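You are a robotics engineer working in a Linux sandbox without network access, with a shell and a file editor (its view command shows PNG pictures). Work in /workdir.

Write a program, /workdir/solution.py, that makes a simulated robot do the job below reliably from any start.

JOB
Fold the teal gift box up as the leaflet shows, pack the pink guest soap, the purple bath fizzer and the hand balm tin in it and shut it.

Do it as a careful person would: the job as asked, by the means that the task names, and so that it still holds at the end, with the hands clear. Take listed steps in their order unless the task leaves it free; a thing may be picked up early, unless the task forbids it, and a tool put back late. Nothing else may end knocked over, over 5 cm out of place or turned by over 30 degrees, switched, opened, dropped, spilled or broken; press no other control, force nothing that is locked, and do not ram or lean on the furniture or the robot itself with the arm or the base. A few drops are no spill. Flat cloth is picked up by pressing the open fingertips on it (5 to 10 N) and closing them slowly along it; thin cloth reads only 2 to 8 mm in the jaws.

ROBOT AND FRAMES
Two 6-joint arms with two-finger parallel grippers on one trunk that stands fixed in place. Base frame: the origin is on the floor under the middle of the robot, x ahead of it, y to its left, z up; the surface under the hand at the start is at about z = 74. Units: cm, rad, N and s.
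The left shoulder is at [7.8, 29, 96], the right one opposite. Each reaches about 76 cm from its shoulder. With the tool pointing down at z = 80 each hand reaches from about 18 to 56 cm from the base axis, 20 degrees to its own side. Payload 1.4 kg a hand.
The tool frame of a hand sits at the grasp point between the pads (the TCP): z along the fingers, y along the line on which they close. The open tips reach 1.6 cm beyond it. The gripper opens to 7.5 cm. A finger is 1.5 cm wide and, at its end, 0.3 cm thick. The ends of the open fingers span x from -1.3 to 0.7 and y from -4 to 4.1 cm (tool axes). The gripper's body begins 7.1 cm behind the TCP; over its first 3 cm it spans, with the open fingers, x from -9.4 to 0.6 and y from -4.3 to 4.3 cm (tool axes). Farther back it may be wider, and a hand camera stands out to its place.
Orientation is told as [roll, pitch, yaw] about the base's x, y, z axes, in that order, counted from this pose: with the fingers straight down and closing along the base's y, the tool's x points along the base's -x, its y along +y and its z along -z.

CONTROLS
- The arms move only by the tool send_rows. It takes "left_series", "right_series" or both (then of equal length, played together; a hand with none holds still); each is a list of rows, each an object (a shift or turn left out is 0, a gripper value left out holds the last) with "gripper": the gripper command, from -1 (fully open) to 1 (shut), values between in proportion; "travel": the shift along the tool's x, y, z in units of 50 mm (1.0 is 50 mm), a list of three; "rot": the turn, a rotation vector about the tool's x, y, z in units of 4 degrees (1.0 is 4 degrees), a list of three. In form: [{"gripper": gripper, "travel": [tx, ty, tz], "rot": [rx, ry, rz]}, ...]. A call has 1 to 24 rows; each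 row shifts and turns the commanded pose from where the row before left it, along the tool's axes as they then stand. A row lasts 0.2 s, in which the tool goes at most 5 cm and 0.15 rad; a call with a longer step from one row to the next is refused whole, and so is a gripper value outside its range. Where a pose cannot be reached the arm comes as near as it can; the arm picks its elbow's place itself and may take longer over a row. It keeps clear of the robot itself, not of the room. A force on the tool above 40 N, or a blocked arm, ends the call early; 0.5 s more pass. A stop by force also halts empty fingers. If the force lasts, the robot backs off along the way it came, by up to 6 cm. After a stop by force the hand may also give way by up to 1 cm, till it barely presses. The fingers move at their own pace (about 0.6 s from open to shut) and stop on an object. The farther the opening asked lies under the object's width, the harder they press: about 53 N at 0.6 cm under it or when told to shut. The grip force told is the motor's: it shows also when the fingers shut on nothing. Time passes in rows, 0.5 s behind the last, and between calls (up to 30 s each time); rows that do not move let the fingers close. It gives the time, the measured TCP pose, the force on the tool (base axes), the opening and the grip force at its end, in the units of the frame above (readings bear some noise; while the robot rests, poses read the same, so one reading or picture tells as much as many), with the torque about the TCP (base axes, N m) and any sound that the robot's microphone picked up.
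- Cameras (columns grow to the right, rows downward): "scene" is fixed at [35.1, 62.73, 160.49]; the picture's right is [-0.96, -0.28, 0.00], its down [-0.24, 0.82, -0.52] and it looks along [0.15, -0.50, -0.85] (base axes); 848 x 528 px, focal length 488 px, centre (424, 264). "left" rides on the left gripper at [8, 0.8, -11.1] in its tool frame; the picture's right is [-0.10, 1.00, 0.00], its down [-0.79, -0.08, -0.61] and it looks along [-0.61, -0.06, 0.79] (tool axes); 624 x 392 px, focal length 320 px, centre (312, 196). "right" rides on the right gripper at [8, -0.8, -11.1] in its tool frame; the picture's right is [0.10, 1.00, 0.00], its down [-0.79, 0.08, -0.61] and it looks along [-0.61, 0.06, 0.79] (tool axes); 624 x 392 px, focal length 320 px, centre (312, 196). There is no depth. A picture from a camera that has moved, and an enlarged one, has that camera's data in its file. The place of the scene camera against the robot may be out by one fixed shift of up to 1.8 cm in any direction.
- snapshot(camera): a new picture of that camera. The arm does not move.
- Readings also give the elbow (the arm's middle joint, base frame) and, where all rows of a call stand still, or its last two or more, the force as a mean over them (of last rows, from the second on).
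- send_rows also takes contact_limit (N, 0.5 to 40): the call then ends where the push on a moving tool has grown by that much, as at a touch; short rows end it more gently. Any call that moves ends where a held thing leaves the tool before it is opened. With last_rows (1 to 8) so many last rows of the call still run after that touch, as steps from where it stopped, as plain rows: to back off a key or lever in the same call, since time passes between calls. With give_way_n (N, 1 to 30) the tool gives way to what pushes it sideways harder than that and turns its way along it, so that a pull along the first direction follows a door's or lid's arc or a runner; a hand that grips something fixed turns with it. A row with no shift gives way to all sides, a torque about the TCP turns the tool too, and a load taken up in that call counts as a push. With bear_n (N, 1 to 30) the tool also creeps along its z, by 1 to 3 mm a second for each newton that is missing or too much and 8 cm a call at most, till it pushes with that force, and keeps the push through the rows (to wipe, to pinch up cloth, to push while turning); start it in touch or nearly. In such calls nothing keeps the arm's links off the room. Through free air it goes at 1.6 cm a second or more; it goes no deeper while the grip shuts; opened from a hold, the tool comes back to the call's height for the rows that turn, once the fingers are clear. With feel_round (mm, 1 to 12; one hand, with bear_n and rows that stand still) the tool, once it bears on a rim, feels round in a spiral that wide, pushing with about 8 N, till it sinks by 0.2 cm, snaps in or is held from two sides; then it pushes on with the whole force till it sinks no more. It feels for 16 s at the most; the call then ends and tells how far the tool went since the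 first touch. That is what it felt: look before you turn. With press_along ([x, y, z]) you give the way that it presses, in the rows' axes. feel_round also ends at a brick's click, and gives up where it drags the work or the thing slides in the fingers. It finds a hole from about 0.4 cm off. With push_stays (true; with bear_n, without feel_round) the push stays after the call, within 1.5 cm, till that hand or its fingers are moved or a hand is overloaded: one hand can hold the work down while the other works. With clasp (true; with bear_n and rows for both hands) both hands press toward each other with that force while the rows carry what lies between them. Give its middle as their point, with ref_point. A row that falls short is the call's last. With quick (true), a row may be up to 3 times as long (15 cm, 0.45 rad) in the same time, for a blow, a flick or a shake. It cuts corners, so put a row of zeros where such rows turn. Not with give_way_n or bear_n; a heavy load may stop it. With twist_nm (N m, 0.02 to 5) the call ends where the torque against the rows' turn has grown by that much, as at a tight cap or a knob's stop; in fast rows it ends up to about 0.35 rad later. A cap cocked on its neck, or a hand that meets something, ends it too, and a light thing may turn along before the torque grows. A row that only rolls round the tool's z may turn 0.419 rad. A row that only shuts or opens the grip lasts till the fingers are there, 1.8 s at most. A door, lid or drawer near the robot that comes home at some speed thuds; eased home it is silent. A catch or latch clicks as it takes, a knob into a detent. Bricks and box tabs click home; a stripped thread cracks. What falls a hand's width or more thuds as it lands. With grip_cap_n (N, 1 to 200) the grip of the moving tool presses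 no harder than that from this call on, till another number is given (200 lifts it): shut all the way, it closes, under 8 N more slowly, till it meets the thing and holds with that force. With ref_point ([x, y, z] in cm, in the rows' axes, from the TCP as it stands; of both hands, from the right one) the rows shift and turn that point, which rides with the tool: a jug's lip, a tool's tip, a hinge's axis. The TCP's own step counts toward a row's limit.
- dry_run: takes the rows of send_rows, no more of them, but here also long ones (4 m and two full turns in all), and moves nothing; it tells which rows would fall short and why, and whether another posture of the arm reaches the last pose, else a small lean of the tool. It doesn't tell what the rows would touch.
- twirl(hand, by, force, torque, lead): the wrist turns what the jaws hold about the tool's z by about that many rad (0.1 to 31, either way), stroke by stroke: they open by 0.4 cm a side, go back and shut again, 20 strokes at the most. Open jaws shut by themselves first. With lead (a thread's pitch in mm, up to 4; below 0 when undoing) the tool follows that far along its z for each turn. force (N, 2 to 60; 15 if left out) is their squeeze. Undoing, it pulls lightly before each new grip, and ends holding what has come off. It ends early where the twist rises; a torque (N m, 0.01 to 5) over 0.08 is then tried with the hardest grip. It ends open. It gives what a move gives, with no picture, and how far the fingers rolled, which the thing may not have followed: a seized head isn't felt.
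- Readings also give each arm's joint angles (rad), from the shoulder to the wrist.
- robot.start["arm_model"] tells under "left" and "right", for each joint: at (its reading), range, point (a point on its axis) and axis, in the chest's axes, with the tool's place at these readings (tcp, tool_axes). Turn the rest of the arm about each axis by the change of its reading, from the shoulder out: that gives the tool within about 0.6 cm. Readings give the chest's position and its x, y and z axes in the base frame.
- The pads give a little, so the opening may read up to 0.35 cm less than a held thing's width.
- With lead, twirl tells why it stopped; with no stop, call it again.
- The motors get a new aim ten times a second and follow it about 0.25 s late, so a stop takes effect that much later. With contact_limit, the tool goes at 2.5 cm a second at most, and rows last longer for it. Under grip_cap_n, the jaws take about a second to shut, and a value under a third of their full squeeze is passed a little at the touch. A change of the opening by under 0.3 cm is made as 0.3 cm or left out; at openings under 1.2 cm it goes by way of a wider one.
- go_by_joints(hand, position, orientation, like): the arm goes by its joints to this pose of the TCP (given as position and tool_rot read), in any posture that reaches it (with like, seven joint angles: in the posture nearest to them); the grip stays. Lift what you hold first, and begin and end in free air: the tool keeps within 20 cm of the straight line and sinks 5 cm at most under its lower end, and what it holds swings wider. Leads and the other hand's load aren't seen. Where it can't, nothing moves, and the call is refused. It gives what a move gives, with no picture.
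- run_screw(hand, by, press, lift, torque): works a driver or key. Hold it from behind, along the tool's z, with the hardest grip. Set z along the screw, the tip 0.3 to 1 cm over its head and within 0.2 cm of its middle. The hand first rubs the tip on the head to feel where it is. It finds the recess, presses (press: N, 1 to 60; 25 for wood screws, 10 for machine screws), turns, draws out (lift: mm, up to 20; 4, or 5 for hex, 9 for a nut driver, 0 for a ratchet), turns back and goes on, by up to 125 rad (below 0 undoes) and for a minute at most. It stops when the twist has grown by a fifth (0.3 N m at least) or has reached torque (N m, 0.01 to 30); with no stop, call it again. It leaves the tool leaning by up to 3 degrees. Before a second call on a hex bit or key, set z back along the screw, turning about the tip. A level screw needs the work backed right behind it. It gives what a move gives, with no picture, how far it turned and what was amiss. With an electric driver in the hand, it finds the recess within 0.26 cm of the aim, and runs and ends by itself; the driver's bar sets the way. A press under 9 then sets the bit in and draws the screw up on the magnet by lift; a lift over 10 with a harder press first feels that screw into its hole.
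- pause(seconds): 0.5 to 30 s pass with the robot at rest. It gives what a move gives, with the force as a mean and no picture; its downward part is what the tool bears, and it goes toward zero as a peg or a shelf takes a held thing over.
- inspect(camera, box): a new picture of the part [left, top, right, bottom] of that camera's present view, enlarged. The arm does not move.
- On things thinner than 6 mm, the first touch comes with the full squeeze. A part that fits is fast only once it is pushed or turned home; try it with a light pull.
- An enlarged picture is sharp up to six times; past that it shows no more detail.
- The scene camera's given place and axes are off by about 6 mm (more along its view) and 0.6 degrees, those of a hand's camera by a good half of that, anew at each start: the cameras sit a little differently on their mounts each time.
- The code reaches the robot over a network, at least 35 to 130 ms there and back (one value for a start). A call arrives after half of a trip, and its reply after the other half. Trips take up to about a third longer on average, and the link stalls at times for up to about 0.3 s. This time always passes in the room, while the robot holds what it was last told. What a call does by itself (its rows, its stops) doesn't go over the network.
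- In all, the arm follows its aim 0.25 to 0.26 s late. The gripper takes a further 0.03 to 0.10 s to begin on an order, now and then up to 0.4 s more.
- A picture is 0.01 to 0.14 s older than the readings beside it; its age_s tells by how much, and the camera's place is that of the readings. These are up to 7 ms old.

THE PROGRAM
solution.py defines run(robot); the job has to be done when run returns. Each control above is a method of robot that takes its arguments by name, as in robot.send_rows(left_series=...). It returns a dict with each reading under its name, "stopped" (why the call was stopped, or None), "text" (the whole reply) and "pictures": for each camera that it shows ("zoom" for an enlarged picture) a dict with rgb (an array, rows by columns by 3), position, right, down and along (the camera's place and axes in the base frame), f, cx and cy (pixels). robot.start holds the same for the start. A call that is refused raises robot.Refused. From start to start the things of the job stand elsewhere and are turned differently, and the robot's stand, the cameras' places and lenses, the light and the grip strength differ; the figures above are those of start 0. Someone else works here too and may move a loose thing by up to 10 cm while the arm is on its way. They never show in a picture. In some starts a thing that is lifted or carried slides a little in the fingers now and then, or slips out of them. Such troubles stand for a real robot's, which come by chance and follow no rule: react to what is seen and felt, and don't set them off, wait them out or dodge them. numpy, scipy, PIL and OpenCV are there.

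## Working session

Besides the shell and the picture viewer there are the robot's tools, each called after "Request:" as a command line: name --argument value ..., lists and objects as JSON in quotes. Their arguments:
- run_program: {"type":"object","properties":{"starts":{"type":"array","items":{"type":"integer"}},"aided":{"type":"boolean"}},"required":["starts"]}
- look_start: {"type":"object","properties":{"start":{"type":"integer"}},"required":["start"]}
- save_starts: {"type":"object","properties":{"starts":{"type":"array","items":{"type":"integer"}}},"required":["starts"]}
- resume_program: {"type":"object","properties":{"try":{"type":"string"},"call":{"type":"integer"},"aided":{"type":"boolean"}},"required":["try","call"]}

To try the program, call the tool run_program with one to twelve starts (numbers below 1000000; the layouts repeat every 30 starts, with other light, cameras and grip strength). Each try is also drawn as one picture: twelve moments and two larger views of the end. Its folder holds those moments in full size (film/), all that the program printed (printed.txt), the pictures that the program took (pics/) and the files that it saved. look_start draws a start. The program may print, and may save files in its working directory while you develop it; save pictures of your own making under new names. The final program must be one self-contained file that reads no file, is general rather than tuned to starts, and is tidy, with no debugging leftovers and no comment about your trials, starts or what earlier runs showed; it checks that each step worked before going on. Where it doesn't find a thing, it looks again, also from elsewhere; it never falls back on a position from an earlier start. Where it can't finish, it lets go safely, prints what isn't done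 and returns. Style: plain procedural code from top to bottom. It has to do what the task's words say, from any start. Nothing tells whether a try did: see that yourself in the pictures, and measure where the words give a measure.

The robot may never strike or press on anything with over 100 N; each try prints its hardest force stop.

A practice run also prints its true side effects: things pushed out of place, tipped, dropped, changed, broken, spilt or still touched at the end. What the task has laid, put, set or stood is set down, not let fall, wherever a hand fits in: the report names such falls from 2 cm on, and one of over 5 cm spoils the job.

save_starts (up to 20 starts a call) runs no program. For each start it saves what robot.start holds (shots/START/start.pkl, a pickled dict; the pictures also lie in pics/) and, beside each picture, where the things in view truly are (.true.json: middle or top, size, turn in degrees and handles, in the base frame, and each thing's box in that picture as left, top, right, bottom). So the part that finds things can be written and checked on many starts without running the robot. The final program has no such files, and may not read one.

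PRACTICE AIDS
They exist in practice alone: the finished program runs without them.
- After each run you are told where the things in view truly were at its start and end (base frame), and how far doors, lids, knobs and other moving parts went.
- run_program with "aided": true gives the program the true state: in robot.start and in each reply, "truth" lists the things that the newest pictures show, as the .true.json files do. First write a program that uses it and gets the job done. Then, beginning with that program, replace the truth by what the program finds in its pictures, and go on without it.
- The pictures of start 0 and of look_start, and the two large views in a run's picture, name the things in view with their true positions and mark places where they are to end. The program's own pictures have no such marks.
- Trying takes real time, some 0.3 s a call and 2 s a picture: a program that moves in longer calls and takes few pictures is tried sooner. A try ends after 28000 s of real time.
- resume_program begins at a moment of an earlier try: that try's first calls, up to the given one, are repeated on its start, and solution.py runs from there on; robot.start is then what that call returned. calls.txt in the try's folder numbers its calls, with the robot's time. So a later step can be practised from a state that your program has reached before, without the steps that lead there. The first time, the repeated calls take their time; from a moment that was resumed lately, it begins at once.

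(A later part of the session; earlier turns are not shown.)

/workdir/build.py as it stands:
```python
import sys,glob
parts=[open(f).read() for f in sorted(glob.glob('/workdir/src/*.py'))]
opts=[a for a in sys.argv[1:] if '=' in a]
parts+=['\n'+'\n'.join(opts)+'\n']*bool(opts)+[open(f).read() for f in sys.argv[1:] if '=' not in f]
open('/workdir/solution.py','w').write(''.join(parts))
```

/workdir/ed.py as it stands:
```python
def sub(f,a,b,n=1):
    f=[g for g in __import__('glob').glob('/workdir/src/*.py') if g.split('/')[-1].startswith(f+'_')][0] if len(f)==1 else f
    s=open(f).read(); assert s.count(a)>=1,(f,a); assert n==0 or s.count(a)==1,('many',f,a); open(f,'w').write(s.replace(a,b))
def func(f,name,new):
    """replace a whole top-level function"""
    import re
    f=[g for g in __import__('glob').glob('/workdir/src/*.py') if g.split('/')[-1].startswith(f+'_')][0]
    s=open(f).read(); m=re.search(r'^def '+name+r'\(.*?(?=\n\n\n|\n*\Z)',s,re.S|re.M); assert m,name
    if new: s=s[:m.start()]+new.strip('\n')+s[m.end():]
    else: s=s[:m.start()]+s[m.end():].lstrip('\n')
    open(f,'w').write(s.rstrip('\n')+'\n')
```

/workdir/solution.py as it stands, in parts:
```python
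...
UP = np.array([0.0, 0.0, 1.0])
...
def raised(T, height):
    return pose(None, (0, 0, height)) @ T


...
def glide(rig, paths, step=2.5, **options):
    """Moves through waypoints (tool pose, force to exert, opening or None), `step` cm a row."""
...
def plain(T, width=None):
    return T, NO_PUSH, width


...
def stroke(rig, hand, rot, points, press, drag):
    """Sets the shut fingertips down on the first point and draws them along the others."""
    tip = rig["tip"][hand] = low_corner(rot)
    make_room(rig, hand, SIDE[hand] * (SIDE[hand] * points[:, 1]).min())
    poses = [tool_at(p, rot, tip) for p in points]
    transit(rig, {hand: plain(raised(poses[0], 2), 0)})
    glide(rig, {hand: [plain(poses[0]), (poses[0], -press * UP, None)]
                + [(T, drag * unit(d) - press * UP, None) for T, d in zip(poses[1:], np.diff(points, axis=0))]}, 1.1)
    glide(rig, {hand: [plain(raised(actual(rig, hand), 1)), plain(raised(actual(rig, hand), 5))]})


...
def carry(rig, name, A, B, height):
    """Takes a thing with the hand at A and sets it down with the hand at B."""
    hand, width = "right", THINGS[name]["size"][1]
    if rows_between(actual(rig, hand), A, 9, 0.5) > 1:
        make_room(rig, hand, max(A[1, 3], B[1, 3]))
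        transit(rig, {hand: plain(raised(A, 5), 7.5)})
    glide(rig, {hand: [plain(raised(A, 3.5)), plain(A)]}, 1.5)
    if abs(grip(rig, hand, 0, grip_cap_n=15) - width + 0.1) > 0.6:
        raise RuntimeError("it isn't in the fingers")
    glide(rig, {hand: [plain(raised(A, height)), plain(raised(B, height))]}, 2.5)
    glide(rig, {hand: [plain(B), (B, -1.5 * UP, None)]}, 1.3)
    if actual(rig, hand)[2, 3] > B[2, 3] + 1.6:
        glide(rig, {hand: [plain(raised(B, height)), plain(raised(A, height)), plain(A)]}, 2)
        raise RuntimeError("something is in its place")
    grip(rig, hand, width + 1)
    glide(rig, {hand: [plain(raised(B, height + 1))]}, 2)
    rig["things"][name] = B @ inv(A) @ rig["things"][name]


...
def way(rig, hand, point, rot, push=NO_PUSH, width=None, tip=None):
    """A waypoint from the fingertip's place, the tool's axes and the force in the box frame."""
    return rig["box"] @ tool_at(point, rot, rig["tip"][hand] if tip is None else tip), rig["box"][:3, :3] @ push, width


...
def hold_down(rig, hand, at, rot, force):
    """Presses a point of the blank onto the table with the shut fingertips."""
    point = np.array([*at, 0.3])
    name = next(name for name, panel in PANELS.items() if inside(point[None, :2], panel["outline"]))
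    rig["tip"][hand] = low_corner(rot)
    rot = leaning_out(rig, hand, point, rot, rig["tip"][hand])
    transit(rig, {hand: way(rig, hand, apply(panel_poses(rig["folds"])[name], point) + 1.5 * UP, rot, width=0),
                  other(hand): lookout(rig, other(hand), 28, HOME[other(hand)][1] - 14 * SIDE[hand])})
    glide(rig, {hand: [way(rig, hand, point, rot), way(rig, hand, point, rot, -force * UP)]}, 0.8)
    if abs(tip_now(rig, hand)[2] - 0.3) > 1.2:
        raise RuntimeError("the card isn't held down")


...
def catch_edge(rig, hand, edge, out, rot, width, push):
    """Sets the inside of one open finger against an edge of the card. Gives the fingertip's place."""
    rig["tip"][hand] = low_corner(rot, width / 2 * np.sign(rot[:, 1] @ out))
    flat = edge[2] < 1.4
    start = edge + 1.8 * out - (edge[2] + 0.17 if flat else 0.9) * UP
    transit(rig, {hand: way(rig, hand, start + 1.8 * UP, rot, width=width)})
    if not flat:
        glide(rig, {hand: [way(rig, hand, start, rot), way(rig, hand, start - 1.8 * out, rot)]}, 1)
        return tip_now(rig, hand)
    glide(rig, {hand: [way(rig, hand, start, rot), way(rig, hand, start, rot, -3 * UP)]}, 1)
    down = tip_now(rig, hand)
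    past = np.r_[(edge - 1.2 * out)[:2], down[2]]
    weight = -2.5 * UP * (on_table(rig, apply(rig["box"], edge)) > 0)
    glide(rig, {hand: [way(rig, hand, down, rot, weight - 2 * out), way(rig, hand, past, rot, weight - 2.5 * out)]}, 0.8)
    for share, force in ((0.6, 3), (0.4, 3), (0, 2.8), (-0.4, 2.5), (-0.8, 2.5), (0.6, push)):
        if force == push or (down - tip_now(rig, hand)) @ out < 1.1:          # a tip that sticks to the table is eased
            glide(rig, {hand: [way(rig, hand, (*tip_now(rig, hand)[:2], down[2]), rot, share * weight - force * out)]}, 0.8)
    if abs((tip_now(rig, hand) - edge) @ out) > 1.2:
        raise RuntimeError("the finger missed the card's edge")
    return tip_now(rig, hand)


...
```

```bash
cd /workdir && cat > /tmp/e.py <<'E'
from ed import *
sub('i','way(rig, hand, start, rot, -3 * UP)]}, 1)','way(rig, hand, start, rot, -3 * UP)]}, 0.46)')
sub('i','''    glide(rig, {hand: [way(rig, hand, point, rot), way(rig, hand, point, rot, -force * UP)]}, 0.8)''','''    glide(rig, {hand: [way(rig, hand, point + 0.4 * UP, rot), way(rig, hand, point, rot), way(rig, hand, point, rot, -force * UP)]}, 0.8)''')
sub('g','''    glide(rig, {hand: [plain(poses[0]), (poses[0], -press * UP, None)]''','''    glide(rig, {hand: [plain(raised(poses[0], z)) for z in (1, 0.5, 0)] + [(poses[0], -press * UP, None)]''')
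sub('h','glide(rig, {hand: [plain(B), (B, -1.5 * UP, None)]}, 1.3)','glide(rig, {hand: [plain(raised(B, 0.5)), plain(B), (B, -1.5 * UP, None)]}, 1.3)')
E
PYTHONPATH=. python3 /tmp/e.py && python3 build.py && python3 -c "import ast;ast.parse(open('solution.py').read())" && wc solution.py && python3 -m pyflakes solution.py; awk '{print length}' solution.py | sort -n | tail -3; grep -n "open(\|pickle\|truth" solution.py
```

```text
 1791 11577 87302 solution.py
138
139
139
python3.13: No module named pyflakes
```

Request:
run_program --starts '[122,124,125,127,131,133]'

```text
start 122: the program ran to its end; ended at 920 s after 434 calls; force stops 1, the hardest at 40 N; side effects: none; picture: runs/078_start122/film.png
truly, at the start (base frame, cm): teal gift box middle [38.1, 13.1, 74.1], turned -27.0 degrees; pink guest soap middle [52.1, -16.4, 75.2], turned -11.0 degrees; teal gift box inside top [38.2, 13.2, 74.3], turned -27.0 degrees; purple bath fizzer middle [35.2, -14.7, 75.1], turned 91.0 degrees; hand balm tin middle [55.1, -6.9, 75.0], turned -87.0 degrees; teal gift box left side middle [27.2, 18.7, 74.1], turned to 0.0 degrees (shut 90.0, open 0.0); teal gift box left front ear middle [22.3, 9.1, 74.1], turned to -0.0 degrees (shut 90.0, open 0.0); teal gift box front wall middle [33.2, 3.4, 74.1], turned to -0.0 degrees (shut 90.0, open 0.0); teal gift box left back ear middle [32.1, 28.3, 74.1], turned to 0.0 degrees (shut 90.0, open 0.0); teal gift box wall top middle [31.8, 0.8, 74.1], turned to -0.0 degrees (shut 90.0, open 0.0); teal gift box back wall middle [43.1, 22.7, 74.1], turned to -0.0 degrees (shut 90.0, open 0.0); teal gift box inner wall middle [30.5, -1.8, 74.1], turned to -0.0 degrees (shut 90.0, open 0.0); teal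 gift box right side middle [49.1, 7.5, 74.1], turned to 0.0 degrees (shut 90.0, open 0.0); teal gift box right front ear middle [44.2, -2.1, 74.1], turned to -0.0 degrees (shut 90.0, open 0.0); teal gift box left lid wing middle [37.9, 37.3, 74.1], turned to 0.0 degrees (shut 90.0, open 0.0); teal gift box right back ear middle [54.0, 17.0, 74.1], turned to 0.0 degrees (shut 90.0, open 0.0)
truly, at the end (base frame, cm): teal gift box left lid wing middle [33.5, -6.1, 77.1], turned to 98.1 degrees (shut 90.0, open 0.0); teal gift box left side middle [32.7, -6.5, 76.8], turned to 89.7 degrees (shut 90.0, open 0.0); teal gift box lid middle [42.4, -5.3, 79.2], turned to 94.3 degrees (shut 90.0, open 0.0); teal gift box left back ear middle [35.2, 1.4, 76.8], turned to 89.5 degrees (shut 90.0, open 0.0); teal gift box wall top middle [42.8, -13.9, 79.5], turned to 84.6 degrees (shut 90.0, open 0.0); teal gift box inner wall middle [42.8, -13.5, 76.9], turned to 94.6 degrees (shut 90.0, open 0.0); teal gift box lid flap middle [42.8, -13.0, 76.7], turned to 85.6 degrees (shut 90.0, open 0.0); teal gift box front wall middle [42.8, -14.2, 76.8], turned to 89.5 degrees (shut 90.0, open 0.0); teal gift box back wall middle [41.9, 2.2, 76.8], turned to 87.8 degrees (shut 90.0, open 0.0); teal gift box right side middle [52.0, -5.5, 76.8], turned to 89.7 degrees (shut 90.0, open 0.0)
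truly, parts that move: teal gift box left side turns from 90 (shut) to 0 (open) degrees: 0 at the start, 0 to 161.6 on the way, 89.7 at the end; teal gift box left front ear turns from 90 (shut) to 0 (open) degrees: -0 at the start, -78.9 to 152.7 on the way, 89.6 at the end; teal gift box front wall turns from 90 (shut) to 0 (open) degrees: -0 at the start, -1.1 to 90.5 on the way, 89.5 at the end; teal gift box left back ear turns from 90 (shut) to 0 (open) degrees: 0 at the start, -78.9 to 157.4 on the way, 89.5 at the end; teal gift box wall top turns from 90 (shut) to 0 (open) degrees: -0 at the start, -0.1 to 97.6 on the way, 84.6 at the end; teal gift box back wall turns from 90 (shut) to 0 (open) degrees: -0 at the start, -1.2 to 90.5 on the way, 87.8 at the end; teal gift box inner wall turns from 90 (shut) to 0 (open) degrees: -0 at the start, -0 to 111.9 on the way, 94.6 at the end; teal gift box right side turns from 90 (shut) to 0 (open) degrees: 0 at the start, 0 to 161.6 on the way, 89.7 at the end
Trouble with starting a side's crease: stopped in row 6 (left hand): the force on the tool passed its limit at 40 N (the readings are from after the stop); the commanded pose is now the measured one.
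The box is folded, packed and shut.

start 124: the program ran to its end; ended at 877 s after 419 calls; force stops 0; side effects: none; picture: runs/078_start124/film.png
truly, at the start (base frame, cm): teal gift box middle [44.8, 10.0, 74.1], turned 21.0 degrees; pink guest soap middle [28.5, -8.1, 75.2], turned 30.0 degrees; teal gift box inside top [44.8, 10.1, 74.3], turned 21.0 degrees; purple bath fizzer middle [62.3, -15.3, 75.1], turned -79.0 degrees; hand balm tin middle [44.8, -24.2, 75.0], turned 58.0 degrees; teal gift box left side middle [33.3, 5.6, 74.1], turned to 0.0 degrees (shut 90.0, open 0.0); teal gift box left back ear middle [29.5, 15.6, 74.1], turned to 0.0 degrees (shut 90.0, open 0.0); teal gift box left front ear middle [37.2, -4.5, 74.1], turned to -0.0 degrees (shut 90.0, open 0.0); teal gift box back wall middle [41.0, 20.1, 74.1], turned to -0.0 degrees (shut 90.0, open 0.0); teal gift box front wall middle [48.7, -0.1, 74.1], turned to -0.0 degrees (shut 90.0, open 0.0); teal gift box left lid wing middle [26.7, 26.0, 74.1], turned to 0.0 degrees (shut 90.0, open 0.0); teal gift box wall top middle [49.7, -2.9, 74.1], turned to -0.0 degrees (shut 90.0, open 0.0); teal gift box lid middle [37.3, 29.7, 74.1], turned to 0.0 degrees (shut 90.0, open 0.0); teal gift box inner wall middle [50.8, -5.7, 74.1], turned to -0.0 degrees (shut 90.0, open 0.0); teal gift box right side middle [56.3, 14.4, 74.1], turned to 0.0 degrees (shut 90.0, open 0.0); teal gift box right back ear middle [52.5, 24.4, 74.1], turned to 0.0 degrees (shut 90.0, open 0.0)
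truly, at the end (base frame, cm): teal gift box left lid wing middle [31.2, -6.4, 77.2], turned to 98.2 degrees (shut 90.0, open 0.0); teal gift box left side middle [30.5, -6.8, 76.8], turned to 89.7 degrees (shut 90.0, open 0.0); teal gift box lid middle [40.1, -5.6, 79.2], turned to 94.0 degrees (shut 90.0, open 0.0); teal gift box left back ear middle [33.0, 1.2, 76.8], turned to 89.5 degrees (shut 90.0, open 0.0); teal gift box wall top middle [40.5, -14.2, 79.5], turned to 85.5 degrees (shut 90.0, open 0.0); teal gift box inner wall middle [40.5, -13.8, 76.9], turned to 93.7 degrees (shut 90.0, open 0.0); teal gift box lid flap middle [40.5, -13.3, 76.8], turned to 85.8 degrees (shut 90.0, open 0.0); teal gift box front wall middle [40.6, -14.5, 76.8], turned to 89.5 degrees (shut 90.0, open 0.0); teal gift box back wall middle [39.7, 1.9, 76.8], turned to 87.8 degrees (shut 90.0, open 0.0); teal gift box right side middle [49.8, -5.8, 76.8], turned to 89.7 degrees (shut 90.0, open 0.0)
truly, parts that move: teal gift box left side turns from 90 (shut) to 0 (open) degrees: 0 at the start, 0 to 161.7 on the way, 89.7 at the end; teal gift box left back ear turns from 90 (shut) to 0 (open) degrees: 0 at the start, -78.9 to 159 on the way, 89.5 at the end; teal gift box left front ear turns from 90 (shut) to 0 (open) degrees: -0 at the start, -78.9 to 148.2 on the way, 89.6 at the end; teal gift box back wall turns from 90 (shut) to 0 (open) degrees: -0 at the start, -1.4 to 90.5 on the way, 87.8 at the end; teal gift box front wall turns from 90 (shut) to 0 (open) degrees: -0 at the start, -1.3 to 90.5 on the way, 89.5 at the end; teal gift box left lid wing turns from 90 (shut) to 0 (open) degrees: 0 at the start, 0 to 172 on the way, 98.2 at the end; teal gift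 box wall top turns from 90 (shut) to 0 (open) degrees: -0 at the start, -0.1 to 97.2 on the way, 85.5 at the end; teal gift box lid turns from 90 (shut) to 0 (open) degrees: 0 at the start, -1.1 to 94.6 on the way, 94 at the end
The box is folded, packed and shut.

start 125: the program ran to its end; ended at 901 s after 429 calls; force stops 0; side effects: none; picture: runs/078_start125/film.png
truly, at the start (base frame, cm): teal gift box middle [40.3, 14.0, 74.1], turned -25.0 degrees; pink guest soap middle [27.7, -12.7, 75.2], turned -155.0 degrees; teal gift box inside top [40.4, 14.1, 74.3], turned -25.0 degrees; purple bath fizzer middle [46.4, -19.9, 75.1], turned 36.0 degrees; hand balm tin middle [51.9, -7.7, 75.0], turned -65.0 degrees; teal gift box left side middle [29.2, 19.2, 74.1], turned to 0.0 degrees (shut 90.0, open 0.0); teal gift box left front ear middle [24.6, 9.4, 74.1], turned to -0.0 degrees (shut 90.0, open 0.0); teal gift box front wall middle [35.8, 4.1, 74.1], turned to -0.0 degrees (shut 90.0, open 0.0); teal gift box wall top middle [34.5, 1.4, 74.1], turned to -0.0 degrees (shut 90.0, open 0.0); teal gift box left back ear middle [33.8, 28.9, 74.1], turned to 0.0 degrees (shut 90.0, open 0.0); teal gift box inner wall middle [33.2, -1.2, 74.1], turned to -0.0 degrees (shut 90.0, open 0.0); teal gift box back wall middle [44.9, 23.8, 74.1], turned to -0.0 degrees (shut 90.0, open 0.0); teal gift box right side middle [51.5, 8.7, 74.1], turned to 0.0 degrees (shut 90.0, open 0.0); teal gift box right front ear middle [46.9, -1.0, 74.1], turned to -0.0 degrees (shut 90.0, open 0.0); teal gift box left lid wing middle [39.3, 38.2, 74.1], turned to 0.0 degrees (shut 90.0, open 0.0); teal gift box right back ear middle [56.1,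 18.5, 74.1], turned to 0.0 degrees (shut 90.0, open 0.0)
truly, at the end (base frame, cm): teal gift box left lid wing middle [32.2, -5.5, 77.2], turned to 98.4 degrees (shut 90.0, open 0.0); teal gift box left side middle [31.5, -6.0, 76.8], turned to 89.7 degrees (shut 90.0, open 0.0); teal gift box lid middle [41.1, -5.0, 79.2], turned to 94.0 degrees (shut 90.0, open 0.0); teal gift box left back ear middle [34.2, 2.0, 76.8], turned to 89.5 degrees (shut 90.0, open 0.0); teal gift box wall top middle [41.3, -13.5, 79.5], turned to 84.8 degrees (shut 90.0, open 0.0); teal gift box inner wall middle [41.3, -13.1, 76.9], turned to 94.4 degrees (shut 90.0, open 0.0); teal gift box lid flap middle [41.3, -12.7, 76.8], turned to 85.8 degrees (shut 90.0, open 0.0); teal gift box front wall middle [41.4, -13.9, 76.8], turned to 89.5 degrees (shut 90.0, open 0.0); teal gift box back wall middle [40.9, 2.6, 76.8], turned to 87.8 degrees (shut 90.0, open 0.0); teal gift box right side middle [50.8, -5.4, 76.8], turned to 89.7 degrees (shut 90.0, open 0.0)
truly, parts that move: teal gift box left side turns from 90 (shut) to 0 (open) degrees: 0 at the start, 0 to 161.6 on the way, 89.7 at the end; teal gift box left front ear turns from 90 (shut) to 0 (open) degrees: -0 at the start, -78.9 to 148.7 on the way, 89.6 at the end; teal gift box front wall turns from 90 (shut) to 0 (open) degrees: -0 at the start, -1 to 90.6 on the way, 89.5 at the end; teal gift box wall top turns from 90 (shut) to 0 (open) degrees: -0 at the start, -0.1 to 97 on the way, 84.8 at the end; teal gift box left back ear turns from 90 (shut) to 0 (open) degrees: 0 at the start, -78.9 to 157.6 on the way, 89.5 at the end; teal gift box inner wall turns from 90 (shut) to 0 (open) degrees: -0 at the start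, -0 to 108.8 on the way, 94.4 at the end; teal gift box back wall turns from 90 (shut) to 0 (open) degrees: -0 at the start, -0.8 to 90.5 on the way, 87.8 at the end; teal gift box right side turns from 90 (shut) to 0 (open) degrees: 0 at the start, 0 to 161.5 on the way, 89.7 at the end
The box is folded, packed and shut.

start 127: the program ran to its end; ended at 946 s after 444 calls; force stops 0; side effects: none; picture: runs/078_start127/film.png
truly, at the start (base frame, cm): teal gift box middle [38.5, 31.3, 74.1], turned -35.0 degrees; pink guest soap middle [36.0, -3.5, 75.2], turned 18.0 degrees; teal gift box inside top [38.6, 31.4, 74.3], turned -35.0 degrees; purple bath fizzer middle [45.2, 2.2, 75.1], turned 44.0 degrees; hand balm tin middle [54.6, -18.2, 75.0], turned 67.0 degrees; teal gift box front wall middle [32.2, 22.5, 74.1], turned to -0.0 degrees (shut 90.0, open 0.0); teal gift box wall top middle [30.5, 20.0, 74.1], turned to -0.0 degrees (shut 90.0, open 0.0); teal gift box inner wall middle [28.8, 17.6, 74.1], turned to -0.0 degrees (shut 90.0, open 0.0); teal gift box left front ear middle [22.2, 29.6, 74.1], turned to -0.0 degrees (shut 90.0, open 0.0); teal gift box right front ear middle [42.3, 15.4, 74.1], turned to -0.0 degrees (shut 90.0, open 0.0); teal gift box left side middle [28.4, 38.4, 74.1], turned to 0.0 degrees (shut 90.0, open 0.0); teal gift box right side middle [48.5, 24.2, 74.1], turned to 0.0 degrees (shut 90.0, open 0.0); teal gift box back wall middle [44.7, 40.1, 74.1], turned to -0.0 degrees (shut 90.0, open 0.0); teal gift box left back ear middle [34.7, 47.2, 74.1], turned to 0.0 degrees (shut 90.0, open 0.0); teal gift box right back ear middle [54.7, 32.9, 74.1], turned to 0.0 degrees (shut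 90.0, open 0.0); teal gift box lid middle [50.7, 48.5, 74.1], turned to 0.0 degrees (shut 90.0, open 0.0)
truly, at the end (base frame, cm): teal gift box left lid wing middle [32.7, -5.3, 77.2], turned to 98.1 degrees (shut 90.0, open 0.0); teal gift box left side middle [32.0, -5.8, 76.8], turned to 89.7 degrees (shut 90.0, open 0.0); teal gift box lid middle [41.6, -4.3, 79.2], turned to 93.8 degrees (shut 90.0, open 0.0); teal gift box left back ear middle [34.3, 2.2, 76.8], turned to 89.5 degrees (shut 90.0, open 0.0); teal gift box wall top middle [42.3, -12.9, 79.5], turned to 84.9 degrees (shut 90.0, open 0.0); teal gift box lid flap middle [42.2, -12.0, 76.8], turned to 86.0 degrees (shut 90.0, open 0.0); teal gift box inner wall middle [42.2, -12.5, 76.9], turned to 94.3 degrees (shut 90.0, open 0.0); teal gift box front wall middle [42.3, -13.2, 76.8], turned to 89.5 degrees (shut 90.0, open 0.0); teal gift box back wall middle [41.0, 3.2, 76.8], turned to 87.7 degrees (shut 90.0, open 0.0); teal gift box right side middle [51.3, -4.3, 76.8], turned to 89.7 degrees (shut 90.0, open 0.0)
truly, parts that move: teal gift box front wall turns from 90 (shut) to 0 (open) degrees: -0 at the start, -2.3 to 90.7 on the way, 89.5 at the end; teal gift box wall top turns from 90 (shut) to 0 (open) degrees: -0 at the start, -0.1 to 97.3 on the way, 84.9 at the end; teal gift box inner wall turns from 90 (shut) to 0 (open) degrees: -0 at the start, -0 to 112 on the way, 94.3 at the end; teal gift box left front ear turns from 90 (shut) to 0 (open) degrees: -0 at the start, -78.9 to 155.4 on the way, 89.6 at the end; teal gift box right front ear turns from 90 (shut) to 0 (open) degrees: -0 at the start, -78.9 to 123.2 on the way, 89.6 at the end; teal gift box left side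 turns from 90 (shut) to 0 (open) degrees: 0 at the start, 0 to 161.5 on the way, 89.7 at the end; teal gift box right side turns from 90 (shut) to 0 (open) degrees: 0 at the start, 0 to 161.6 on the way, 89.7 at the end; teal gift box back wall turns from 90 (shut) to 0 (open) degrees: -0 at the start, -0.9 to 90.5 on the way, 87.7 at the end
The box is folded, packed and shut.

start 131: the program ran to its end; ended at 934 s after 449 calls; force stops 0; side effects: none; picture: runs/078_start131/film.png
truly, at the start (base frame, cm): teal gift box middle [52.6, 13.5, 74.1], turned 10.0 degrees; pink guest soap middle [30.8, -21.1, 75.2], turned 98.0 degrees; teal gift box inside top [52.6, 13.7, 74.3], turned 10.0 degrees; purple bath fizzer middle [42.1, -9.0, 75.1], turned -127.0 degrees; hand balm tin middle [39.8, -30.5, 75.0], turned -10.0 degrees; teal gift box left side middle [40.5, 11.3, 74.1], turned to 0.0 degrees (shut 90.0, open 0.0); teal gift box left back ear middle [38.6, 21.9, 74.1], turned to 0.0 degrees (shut 90.0, open 0.0); teal gift box left front ear middle [42.5, 0.8, 74.1], turned to -0.0 degrees (shut 90.0, open 0.0); teal gift box left lid wing middle [37.7, 32.6, 74.1], turned to 0.0 degrees (shut 90.0, open 0.0); teal gift box back wall middle [50.7, 24.2, 74.1], turned to -0.0 degrees (shut 90.0, open 0.0); teal gift box front wall middle [54.6, 2.9, 74.1], turned to -0.0 degrees (shut 90.0, open 0.0); teal gift box wall top middle [55.1, 0.0, 74.1], turned to -0.0 degrees (shut 90.0, open 0.0); teal gift box inner wall middle [55.6, -2.9, 74.1], turned to -0.0 degrees (shut 90.0, open 0.0); teal gift box lid middle [48.8, 34.3, 74.1], turned to 0.0 degrees (shut 90.0, open 0.0); teal gift box right side middle [64.7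, 15.8, 74.1], turned to 0.0 degrees (shut 90.0, open 0.0); teal gift box right back ear middle [62.8, 26.3, 74.1], turned to 0.0 degrees (shut 90.0, open 0.0)
truly, at the end (base frame, cm): teal gift box left lid wing middle [31.6, -6.6, 77.1], turned to 98.5 degrees (shut 90.0, open 0.0); teal gift box left side middle [30.9, -7.1, 76.8], turned to 89.7 degrees (shut 90.0, open 0.0); teal gift box lid middle [40.5, -6.0, 79.2], turned to 94.3 degrees (shut 90.0, open 0.0); teal gift box left back ear middle [33.5, 0.9, 76.8], turned to 89.5 degrees (shut 90.0, open 0.0); teal gift box wall top middle [40.9, -14.5, 79.5], turned to 83.7 degrees (shut 90.0, open 0.0); teal gift box inner wall middle [40.8, -14.1, 76.9], turned to 95.4 degrees (shut 90.0, open 0.0); teal gift box lid flap middle [40.8, -13.7, 76.7], turned to 85.5 degrees (shut 90.0, open 0.0); teal gift box front wall middle [40.9, -14.8, 76.8], turned to 89.5 degrees (shut 90.0, open 0.0); teal gift box back wall middle [40.2, 1.6, 76.8], turned to 87.8 degrees (shut 90.0, open 0.0); teal gift box right side middle [50.2, -6.3, 76.8], turned to 89.7 degrees (shut 90.0, open 0.0)
truly, parts that move: teal gift box left side turns from 90 (shut) to 0 (open) degrees: 0 at the start, 0 to 161.6 on the way, 89.7 at the end; teal gift box left back ear turns from 90 (shut) to 0 (open) degrees: 0 at the start, -78.9 to 157.9 on the way, 89.5 at the end; teal gift box left front ear turns from 90 (shut) to 0 (open) degrees: -0 at the start, -78.9 to 148.2 on the way, 89.6 at the end; teal gift box left lid wing turns from 90 (shut) to 0 (open) degrees: 0 at the start, 0 to 172 on the way, 98.5 at the end; teal gift box back wall turns from 90 (shut) to 0 (open) degrees: -0 at the start, -1.3 to 90.5 on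 the way, 87.8 at the end; teal gift box front wall turns from 90 (shut) to 0 (open) degrees: -0 at the start, -0.8 to 90.5 on the way, 89.5 at the end; teal gift box wall top turns from 90 (shut) to 0 (open) degrees: -0 at the start, -0.1 to 97.2 on the way, 83.7 at the end; teal gift box inner wall turns from 90 (shut) to 0 (open) degrees: -0 at the start, -0 to 106.1 on the way, 95.4 at the end
Trouble with the fizzer: it isn't in the fingers.
Trouble with starting a crease of the lid: stopped in row 6 (right hand): the held thing left the tool; the commanded pose is now the measured one.
The box is folded, packed and shut.

start 133: the program ran to its end; ended at 907 s after 432 calls; force stops 0; side effects: none; picture: runs/078_start133/film.png
truly, at the start (base frame, cm): teal gift box middle [42.8, 32.4, 74.1], turned 39.0 degrees; pink guest soap middle [40.3, -8.2, 75.2], turned -120.0 degrees; teal gift box inside top [42.7, 32.5, 74.3], turned 39.0 degrees; purple bath fizzer middle [63.1, -13.6, 75.1], turned 83.0 degrees; hand balm tin middle [28.6, 9.5, 75.0], turned 166.0 degrees; teal gift box left side middle [33.2, 24.6, 74.1], turned to 0.0 degrees (shut 90.0, open 0.0); teal gift box left back ear middle [26.5, 32.9, 74.1], turned to 0.0 degrees (shut 90.0, open 0.0); teal gift box left front ear middle [40.0, 16.3, 74.1], turned to -0.0 degrees (shut 90.0, open 0.0); teal gift box back wall middle [36.0, 40.8, 74.1], turned to -0.0 degrees (shut 90.0, open 0.0); teal gift box front wall middle [49.6, 23.9, 74.1], turned to -0.0 degrees (shut 90.0, open 0.0); teal gift box left lid wing middle [20.5, 41.9, 74.1], turned to 0.0 degrees (shut 90.0, open 0.0); teal gift box wall top middle [51.5, 21.6, 74.1], turned to -0.0 degrees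 (shut 90.0, open 0.0); teal gift box inner wall middle [53.3, 19.3, 74.1], turned to -0.0 degrees (shut 90.0, open 0.0); teal gift box lid middle [29.5, 48.8, 74.1], turned to 0.0 degrees (shut 90.0, open 0.0); teal gift box right side middle [52.3, 40.1, 74.1], turned to 0.0 degrees (shut 90.0, open 0.0); teal gift box right back ear middle [45.5, 48.5, 74.1], turned to 0.0 degrees (shut 90.0, open 0.0)
truly, at the end (base frame, cm): teal gift box left lid wing middle [31.1, -6.3, 77.1], turned to 98.4 degrees (shut 90.0, open 0.0); teal gift box left side middle [30.4, -6.8, 76.8], turned to 89.7 degrees (shut 90.0, open 0.0); teal gift box lid middle [40.0, -5.6, 79.1], turned to 94.4 degrees (shut 90.0, open 0.0); teal gift box left back ear middle [32.9, 1.2, 76.8], turned to 89.5 degrees (shut 90.0, open 0.0); teal gift box wall top middle [40.4, -14.1, 79.5], turned to 86.2 degrees (shut 90.0, open 0.0); teal gift box inner wall middle [40.4, -13.8, 76.9], turned to 93.0 degrees (shut 90.0, open 0.0); teal gift box lid flap middle [40.4, -13.3, 76.6], turned to 85.3 degrees (shut 90.0, open 0.0); teal gift box front wall middle [40.4, -14.5, 76.8], turned to 89.5 degrees (shut 90.0, open 0.0); teal gift box back wall middle [39.6, 2.0, 76.8], turned to 87.8 degrees (shut 90.0, open 0.0); teal gift box right side middle [49.7, -5.8, 76.8], turned to 89.7 degrees (shut 90.0, open 0.0)
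truly, parts that move: teal gift box left side turns from 90 (shut) to 0 (open) degrees: 0 at the start, 0 to 161.7 on the way, 89.7 at the end; teal gift box left back ear turns from 90 (shut) to 0 (open) degrees: 0 at the start, -78.9 to 158.9 on the way, 89.5 at the end; teal gift box left front ear turns from 90 (shut) to 0 (open) degrees: -0 at the start, -78.9 to 151.4 on the way, 89.6 at the end; teal gift box back wall turns from 90 (shut) to 0 (open) degrees: -0 at the start, -2.5 to 90.5 on the way, 87.8 at the end; teal gift box front wall turns from 90 (shut) to 0 (open) degrees: -0 at the start, -0.5 to 90.5 on the way, 89.5 at the end; teal gift box left lid wing turns from 90 (shut) to 0 (open) degrees: 0 at the start, 0 to 172 on the way, 98.4 at the end; teal gift box wall top turns from 90 (shut) to 0 (open) degrees: -0 at the start, -0.1 to 97.2 on the way, 86.2 at the end; teal gift box inner wall turns from 90 (shut) to 0 (open) degrees: -0 at the start, -0 to 105.2 on the way, 93 at the end
Trouble with starting a crease of the lid: stopped in row 19 (right hand): the held thing left the tool; the commanded pose is now the measured one.
The box is folded, packed and shut.
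```

```bash
cd /workdir && ls && wc -l solution.py src/*.py && grep -n "pickle\|open(\|truth" solution.py | head; ls runs | tail -12
```

```text
a.png
all.png
b.png
build.py
clear.py
d2.py
d3.py
d4.py
design.py
dev.py
ed.py
exp.py
exp_lid.py
exph.py
exph_old.py
grid.py
harness.py
kin1.py
kin2.py
kin3.py
kk.py
lg.sh
lk.py
lkall.py
mock.py
mockall.sh
mont.py
o1.txt
o2.txt
obs.pkl
obs2.pkl
old
pics
plat.py
rect.py
rect2.py
rp.py
rs.sh
runs
shape.py
shots
sm.sh
solution.py
src
st.sh
start0
stiff.py
t.py
tips.py
tt.py
vm.py
  1791 solution.py
   179 src/a_core.py
    93 src/b_model.py
   162 src/c_vis.py
   206 src/d_move.py
   133 src/e_cal.py
   115 src/f_look.py
   172 src/g_table.py
   230 src/h_things.py
   396 src/i_fold.py
   105 src/j_main.py
  3582 total
075_start72
075_start75
075_start78
075_start93
076_start72
077_start72
078_start122
078_start124
078_start125
078_start127
078_start131
078_start133
```

```bash
cd /workdir && sed -n 1,420p solution.py
```

```text
"""Folds the teal gift box as its leaflet shows, packs the soap, the fizzer and the tin, and shuts it.

The arms are first calibrated on the flat blank. After each step a jointed model of the box is
fitted to both hand cameras' pictures, and the step is repeated if its creases aren't as they
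should be. A RuntimeError stands for a step that went wrong. Units: cm, N, degrees.
"""
import re

import numpy as np
import cv2
from scipy.spatial.transform import Rotation

TABLE = 74.0
HANDS = ("left", "right")
SIDE = {"left": 1, "right": -1}
TIP = np.array([0.0, 0.0, 1.6])           # middle of the shut fingertips, tool frame
APEXES = np.array([[0.55, -3.9, 1.6], [0.55, 3.9, 1.6]])    # the open fingertips' corners on the camera's side
SHOULDER = {hand: np.array([6.0, 30.0 * SIDE[hand]]) for hand in HANDS}
UP = np.array([0.0, 0.0, 1.0])
TEAL = 0.3                                # log(green / red) above which a pixel is card


# ---------------------------------------------------------------- geometry

def unit(v):
    v = np.asarray(v, float)
    return v / np.linalg.norm(v)


def cross(a, b):
    return np.array([a[1] * b[2] - a[2] * b[1], a[2] * b[0] - a[0] * b[2], a[0] * b[1] - a[1] * b[0]])


def turn(vec):
    """Rotation matrix of a rotation vector (rad)."""
    return cv2.Rodrigues(np.asarray(vec, float))[0]


def turn_vec(rot):
    return Rotation.from_matrix(rot).as_rotvec()


def pose(rot=None, at=(0, 0, 0)):
    T = np.eye(4)
    if rot is not None:
        T[:3, :3] = rot
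    T[:3, 3] = at
    return T


def inv(T):
    return pose(T[:3, :3].T, -T[:3, :3].T @ T[:3, 3])


def apply(T, points):
    return np.asarray(points, float) @ T[:3, :3].T + T[:3, 3]


def about(point, vec):
    """Pose that turns by a rotation vector about an axis through a point."""
    rot = turn(vec)
    return pose(rot, point - rot @ point)


def nudge(x):
    """Pose of a shift and a rotation vector."""
    return pose(turn(x[3:]), x[:3])


def flat_pose(x, y, yaw_deg):
    return pose(turn(UP * np.radians(yaw_deg)), (x, y, TABLE))


def bearing(v):
    return np.degrees(np.arctan2(v[1], v[0]))


def yaw_of(T):
    return bearing(T[:, 0])


def wrap(deg):
    return (deg + 180.0) % 360.0 - 180.0


def blend(A, B, t):
    rot = A[:3, :3] @ turn(t * turn_vec(A[:3, :3].T @ B[:3, :3]))
    return pose(rot, A[:3, 3] + t * (B[:3, 3] - A[:3, 3]))


def heading(deg):
    return np.array([np.cos(np.radians(deg)), np.sin(np.radians(deg)), 0.0])


def swing(rot, lean, toward):
    """Swings the fingers by `lean` degrees toward the direction `toward`."""
    return turn(cross(heading(toward), UP) * np.radians(lean)) @ rot


def aim(face, lean=0.0, toward=0.0):
    """Tool axes: fingers down and camera on the side `face` (degrees about z), then swung."""
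    x = heading(face)
    return swing(np.stack([x, cross(-UP, x), -UP], axis=1), lean, toward)


def low_corner(rot, aside=0.0):
    """The lowest corner of a fingertip that stands `aside` of the tool's middle, in the tool frame."""
    return np.array([-0.55 * np.sign(rot[2, 0]), aside, TIP[2]])


def backed(T, distance):
    return T @ pose(None, (0, 0, -distance))


def raised(T, height):
    return pose(None, (0, 0, height)) @ T


def tool_at(point, rot, on_tool=TIP):
    """Tool pose that brings the point `on_tool` to `point`."""
    return pose(rot, np.asarray(point, float) - rot @ on_tool)


# ---------------------------------------------------------------- arms

def other(hand):
    return HANDS[hand == "left"]


def make_arm(start, hand):
    model = start["arm_model"][hand]
    used = [0, 1, 3, 4, 5, 6]
    chest = pose(np.array(start["chest axes"]).T, start["chest position"])
    u, _, vt = np.linalg.svd(np.array(model["tool_axes"]).T)
    return {"at": np.array(model["at"])[used], "range": np.array(model["range"])[used],
            "point": apply(chest, np.array(model["point"])[used]),
            "axis": np.array([unit(chest[:3, :3] @ model["axis"][i]) for i in used]),
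            "tool": chest @ pose(u @ vt, model["tcp"])}


def forward(arm, q):
    """Tool pose, and a point and the direction of each joint's axis."""
    T = np.eye(4)
    points, axes = [], []
    for p, a, d in zip(arm["point"], arm["axis"], q - arm["at"]):
        points.append(T[:3, :3] @ p + T[:3, 3])
        axes.append(T[:3, :3] @ a)
        T = T @ about(p, a * d)
    return T @ arm["tool"], np.array(points), np.array(axes)


def solve_joints(arm, goal, q, limits=None):
    """Joint angles nearest to a tool pose, and by how much (cm) they miss it."""
    q = np.array(q, float)
    low, high = (arm["range"] if limits is None else limits).T
    for _ in range(40):
        T, points, axes = forward(arm, q)
        err = np.r_[goal[:3, 3] - T[:3, 3], 15 * turn_vec(goal[:3, :3] @ T[:3, :3].T)]
        miss = np.linalg.norm(err)
        if miss < 0.02:
            break
        J = np.vstack([np.cross(axes, T[:3, 3] - points).T, 15 * axes.T])
        slope = J.T @ err
        J = J * ~(((q <= low) & (slope < 0)) | ((q >= high) & (slope > 0)))
        step = np.linalg.solve(J.T @ J + 0.5 * np.eye(6), J.T @ err)
        moved = np.clip(q + step * 0.4 / max(0.4, np.abs(step).max()), low, high)
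        if np.abs(moved - q).max() < 2e-4:
            break
        q = moved
    return q, miss


def read_pose(reply, hand):
    rot = Rotation.from_euler("xyz", reply[hand + "_tool_rot"]).as_matrix()
    return pose(rot @ np.diag([-1.0, 1.0, -1.0]), reply[hand + "_position"])


def read_joints(reply, hand):
    return np.array(reply[hand + "_joint angles"])[[0, 1, 3, 4, 5, 6]]


# ---------------------------------------------------------------- the blank

THICK = 0.26
MIDDLE = np.array([0.0, 5.6, 0.0])        # the blank's centre of mass


def mirrored(outline):
    return [(-u, v) for u, v in reversed(outline)]


def both_halves(half):
    return half + mirrored(half)


def make_panels():
    """Each panel of the flat blank: parent, a point of its crease, the crease's direction, outline.
    Box frame: origin under the middle of the floor, u across, v toward the lid, z up."""
    panels = {"floor": (None, (0, 0), (1, 0, 0), both_halves([(9.65, -8.15), (9.65, 8.15)])),
              "front": ("floor", (0, -8.15), (-1, 0, 0), both_halves([(9.75, -13.45), (9.7, -8.15)])),
              "top": ("front", (0, -13.45), (-1, 0, 0), both_halves([(9.3, -14.2), (9.3, -13.45)])),
              "inner": ("top", (0, -14.2), (-1, 0, 0),
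                        both_halves([(3.4, -19.3), (3.8, -19.62), (6.8, -19.62), (7.2, -19.3),
                                     (9.0, -19.3), (9.3, -14.2)])),
              "back": ("floor", (0, 8.15), (1, 0, 0), both_halves([(9.6, 8.15), (9.6, 13.45)])),
              "lid": ("back", (0, 13.45), (1, 0, 0), both_halves([(9.2, 13.45), (9.2, 28.8)])),
              "flap": ("lid", (0, 28.8), (1, 0, 0), both_halves([(8.65, 28.8), (7.5, 33.25)]))}
    for s, sign in (("+", 1), ("-", -1)):
        for name, parent, at, axis, outline in (
                ("side", "floor", (9.65, 0), (0, -sign, 0), [(9.65, -7.9), (14.9, -7.9), (14.9, 7.9), (9.65, 7.9)]),
                ("front ear", "side" + s, (0, -7.9), (-1, 0, 0),
                 [(9.9, -7.9), (9.9, -13.85), (13.65, -13.85), (14.7, -11.8), (14.7, -7.9)]),
                ("back ear", "side" + s, (0, 7.9), (1, 0, 0),
                 [(14.7, 7.9), (14.7, 11.8), (13.65, 13.85), (9.9, 13.85), (9.9, 7.9)]),
                ("wing", "lid", (9.2, 0), (0, -sign, 0),
                 [(9.2, 14.1), (9.9, 14.2), (10.75, 14.65), (11.7, 15.6), (12.75, 17.25), (13.6, 19.0),
                  (13.6, 26.3), (9.2, 28.2)])):
            panels[name + s] = (parent, (sign * at[0], at[1]), axis, outline if sign > 0 else mirrored(outline))
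    return {name: {"parent": parent, "crease": np.array([*at, THICK / 2]), "axis": np.array(axis, float),
                   "outline": np.array(outline)} for name, (parent, at, axis, outline) in panels.items()}


PANELS = make_panels()
CREASES = list(PANELS)[1:]
LID_CREASE = np.array([0, 8.15, 5.43])    # with the back wall upright
SLOTS = [np.array([(a, -7.85), (a, -7.35), (b, -7.35), (b, -7.85)]) for a, b in ((3.55, 7.15), (-7.15, -3.55))]


def hinge(name, angle):
    return about(PANELS[name]["crease"], PANELS[name]["axis"] * np.radians(angle))


def panel_poses(folds):
    """Pose of each panel in the box frame, for the creases' angles. A box that is bent at its back
    crease rocks on it: either the tray lies on the table, or the lid does and the tray is hanging."""
    poses = {"floor": hinge("back", -folds["back"] if folds.get("hanging") else 0)}
    for name in CREASES:
        parent = poses[PANELS[name]["parent"]]
        poses[name] = parent @ hinge(name, folds[name]) if folds.get(name) else parent
    return poses


def panel_corners(poses):
    return [p["outline"] @ T[:3, :2].T + T[:3, 2] * THICK / 2 + T[:3, 3] for p, T in zip(PANELS.values(), poses.values())]


def inside(points, outline):
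    """Which 2-D points lie in a polygon."""
    a, b = outline, np.roll(outline, -1, axis=0)
    x, y = points[:, :1], points[:, 1:2]
    slope = (b[:, 0] - a[:, 0]) / (b[:, 1] - a[:, 1] + 1e-12)
    return (((a[:, 1] > y) != (b[:, 1] > y)) & (x < a[:, 0] + slope * (y - a[:, 1]))).sum(1) % 2 == 1


def make_rim(spacing=0.6):
    """Points along all panels' outlines: panel index, place, outward normal, and whether it is a crease."""
    index, places, normals = [], [], []
    loops = [(i, p["outline"]) for i, p in enumerate(PANELS.values())] + [(0, slot) for slot in SLOTS]
    for i, outline in loops:
        for a, b in zip(outline, np.roll(outline, -1, axis=0)):
            count = int(round(np.linalg.norm(b - a) / spacing))
            for t in (np.arange(count) + 0.5) / max(count, 1):
                index.append(i)
                places.append([*(a + t * (b - a)), THICK / 2])
                normals.append(unit([b[1] - a[1], a[0] - b[0], 0]))
    index, places, normals = np.array(index), np.array(places), np.array(normals)
    beyond = (places + 0.05 * normals)[:, :2]
    crease = np.any([inside(beyond, p["outline"]) & (index != i) for i, p in enumerate(PANELS.values())], axis=0)
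    return {"panel": index, "at": places, "out": normals, "crease": crease}


RIM = make_rim()


# ---------------------------------------------------------------- pictures

GRID = 0.5                                # cm a pixel in views from above
GRID_X, GRID_Y = np.arange(0, 100, GRID), np.arange(-70, 85, GRID)
GROUND = np.stack(np.broadcast_arrays(GRID_X[:, None], GRID_Y, TABLE), axis=-1)


def camera_pose(picture):
    u, _, vt = np.linalg.svd(np.stack([picture["right"], picture["down"], picture["along"]], axis=1))
    return pose(u @ vt, picture["position"])


def pixels(picture, points):
    """Pixel places of points given in the camera's frame."""
    depth = np.maximum(points[..., 2:], 0.5)
    return points[..., :2] / depth * picture["f"] + (picture["cx"] - 0.5, picture["cy"] - 0.5)


def in_view(picture, points, margin=3):
    height, width = picture["rgb"].shape[:2]
    places = pixels(picture, points)
    return (points[..., 2] > 3) & (places > margin).all(-1) & (places < (width - 1 - margin, height - 1 - margin)).all(-1)


def sample(image, places):
    flat = places.reshape(-1, places.shape[-2], 2).astype(np.float32)
    values = cv2.remap(image, flat[..., 0], flat[..., 1], cv2.INTER_LINEAR, borderMode=cv2.BORDER_REPLICATE)
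    return values.reshape(places.shape[:-1] + image.shape[2:])


def log_colours(picture):
    return np.log(cv2.GaussianBlur(picture["rgb"].astype(np.float32), (0, 0), 0.8) + 6)


def tealness(picture):
    colours = log_colours(picture)
    return colours[..., 1] - colours[..., 0] - picture.get("cast", 0)


def from_above(picture, camera, image, height=0.0):
    """An image of the picture's size, laid on a level plane: rows along x, columns along y; and what of it is in view."""
    points = apply(inv(camera), GROUND + height * UP)
    return sample(image, pixels(picture, points)), in_view(picture, points)


def colour_cast(picture, camera):
    """How much greener than usual a camera shows the blank, which has to be in view."""
    teal, seen = from_above(picture, camera, tealness(picture))
    seen &= (np.abs(GRID_X - 46) < 24)[:, None] & (np.abs(GRID_Y - 22) < 38)
    return np.percentile(teal[seen], 92) - 0.62


def wood_colour(pictures, box):
    """The colour that a camera shows round the flat blank."""
    local = apply(inv(box), GROUND)
    around = (np.abs(local[..., 0]) < 22) & (np.abs(local[..., 1] - 7) < 32)
    colours = []
    for picture in pictures:
        colour, seen = from_above(picture, picture["pose"], log_colours(picture))
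        colours.append(colour[around & seen & (colour[..., 2] - colour[..., 0] < -0.2)])
    return np.median(np.concatenate(colours), axis=0)


def colour_masks(picture, wood):
    """Which pixels show the table, the card and each of the things, by their colour against the table's."""
    red, green, blue = np.moveaxis(log_colours(picture) - wood, -1, 0)
    blue = blue - red
    green = green - red - blue / 3
    purple = blue - 2 * green
    return {"table": (np.abs(green) < 0.06) & (np.abs(blue) < 0.16) & (red > -0.8),
            "brown": (blue < 0.16) & (red > -1.0), "card": tealness(picture) > TEAL,
            "soap": (green < -0.03) & (purple > 0.28) & (purple < 0.62) & (red > -0.65),
            "fizzer": (green < -0.11) & (purple > 0.62) & (blue > 0.3) & (red > -1.3),
            "tin": (green > 0.055) & (green - 0.42 * blue > 0.09) & (blue < 0.1) & (red > -0.8)}


def find_blank(picture, camera):
    """Where the flat blank covers the most teal, and the share of it that is seen teal."""
    teal, seen = from_above(picture, camera, tealness(picture), THICK)
    votes = cv2.copyMakeBorder((np.where(teal > TEAL, 1.0, -0.3) * seen).astype(np.float32), 72, 72, 72, 72, cv2.BORDER_CONSTANT)
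    best = (-np.inf, None)
    for yaw in range(0, 360, 3):
        shape = np.zeros((145, 145), np.float32)
        for panel in PANELS.values():
            corners = panel["outline"] @ flat_pose(0, 0, yaw)[:2, :2].T / GRID + 72
            cv2.fillPoly(shape, [np.round(corners[:, ::-1] * 16).astype(np.int32)], 1.0, shift=4)
        score = cv2.matchTemplate(votes, shape, cv2.TM_CCORR) / shape.sum()
        row, column = np.unravel_index(score.argmax(), score.shape)
        if score[row, column] > best[0]:
            best = (score[row, column], flat_pose(GRID_X[row], GRID_Y[column], yaw))
    return best[1], best[0]


def covered(poses, eye, points, short_of=None):
    """Which rays from the eye through the points meet a panel (at least `short_of` cm before the point)."""
    hit = np.zeros(len(points), bool)
    for name, T in poses.items():
        back = inv(T)
        e, p = apply(back, eye), apply(back, points)
        t = (THICK / 2 - e[2]) / (p[:, 2] - e[2] + 1e-9)
        ok = (t > 0) & ~hit
        if short_of is not None:
            ok &= (1 - t) * np.linalg.norm(p - e, axis=1) > short_of
        at = (e + t[ok, None] * (p[ok] - e))[:, :2]
        within = inside(at, PANELS[name]["outline"])
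        if name == "floor":
            within &= ~(inside(at, SLOTS[0]) | inside(at, SLOTS[1]))
        hit[ok] |= within
    return hit


def fit_flat(picture, view, reaches=(24, 12, 6, 3, 3)):
    """Fits the view (box frame to camera frame) to the flat blank's outline. Also gives the fit's
    information matrix, and how many points of the outline agree with it."""
    teal = tealness(picture)
    poses = panel_poses({})
    rim, out = RIM["at"][~RIM["crease"]], RIM["out"][~RIM["crease"]]
    for reach in reaches:
        eye = inv(view)[:3, 3]
        at = rim + np.where(((eye - rim) * out).sum(1) > 0, -1, 1)[:, None] * UP * THICK / 2
        points = apply(view, at)
        places = pixels(picture, points)
        along = pixels(picture, apply(view, at + 0.1 * np.cross(UP, out))) - places
        normals = along[:, ::-1] * (1, -1) / (np.linalg.norm(along, axis=1)[:, None] + 1e-9)
        normals *= np.sign(((pixels(picture, apply(view, at + 0.1 * out)) - places) * normals).sum(1))[:, None]
        use = in_view(picture, points) & ~covered(poses, eye, rim + 0.4 * out)
        if use.sum() < 20:
            return view, np.zeros((6, 6)), 0
        points, places, normals = points[use], places[use], normals[use]
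        steps = np.arange(-reach - 3, reach + 3.1, 0.5)
        profile = sample(teal, places[:, None] + normals[:, None] * steps[:, None])
        drop = (profile[:, 4:-8] - profile[:, 8:-4]) * ((profile[:, :-12] > TEAL) & (profile[:, 12:] < TEAL - 0.1))
        drop *= 1 - 0.3 * np.abs(steps[6:-6]) / reach
        found = drop.max(1) > 0.15
        points, normals, off = points[found], normals[found], steps[6:-6][drop.argmax(1)][found]
        slope = np.c_[normals, -(normals * points[:, :2]).sum(1) / points[:, 2]] * (picture["f"] / points[:, 2:])
        J = np.c_[slope, np.cross(points, slope)]
        x = np.zeros(6)
        for scale in (reach, reach / 2, reach / 4, max(reach / 6, 0.7)):
            weight = 1 / (1 + ((J @ x - off) / scale) ** 2) ** 2
            information = J.T @ (J * weight[:, None]) + np.diag([0.5] * 3 + [200] * 3)
            x = np.linalg.solve(information, J.T @ (weight * off))
        view = nudge(x) @ view
    return view, information, int((np.abs(J @ x - off) < 1.2).sum())
```

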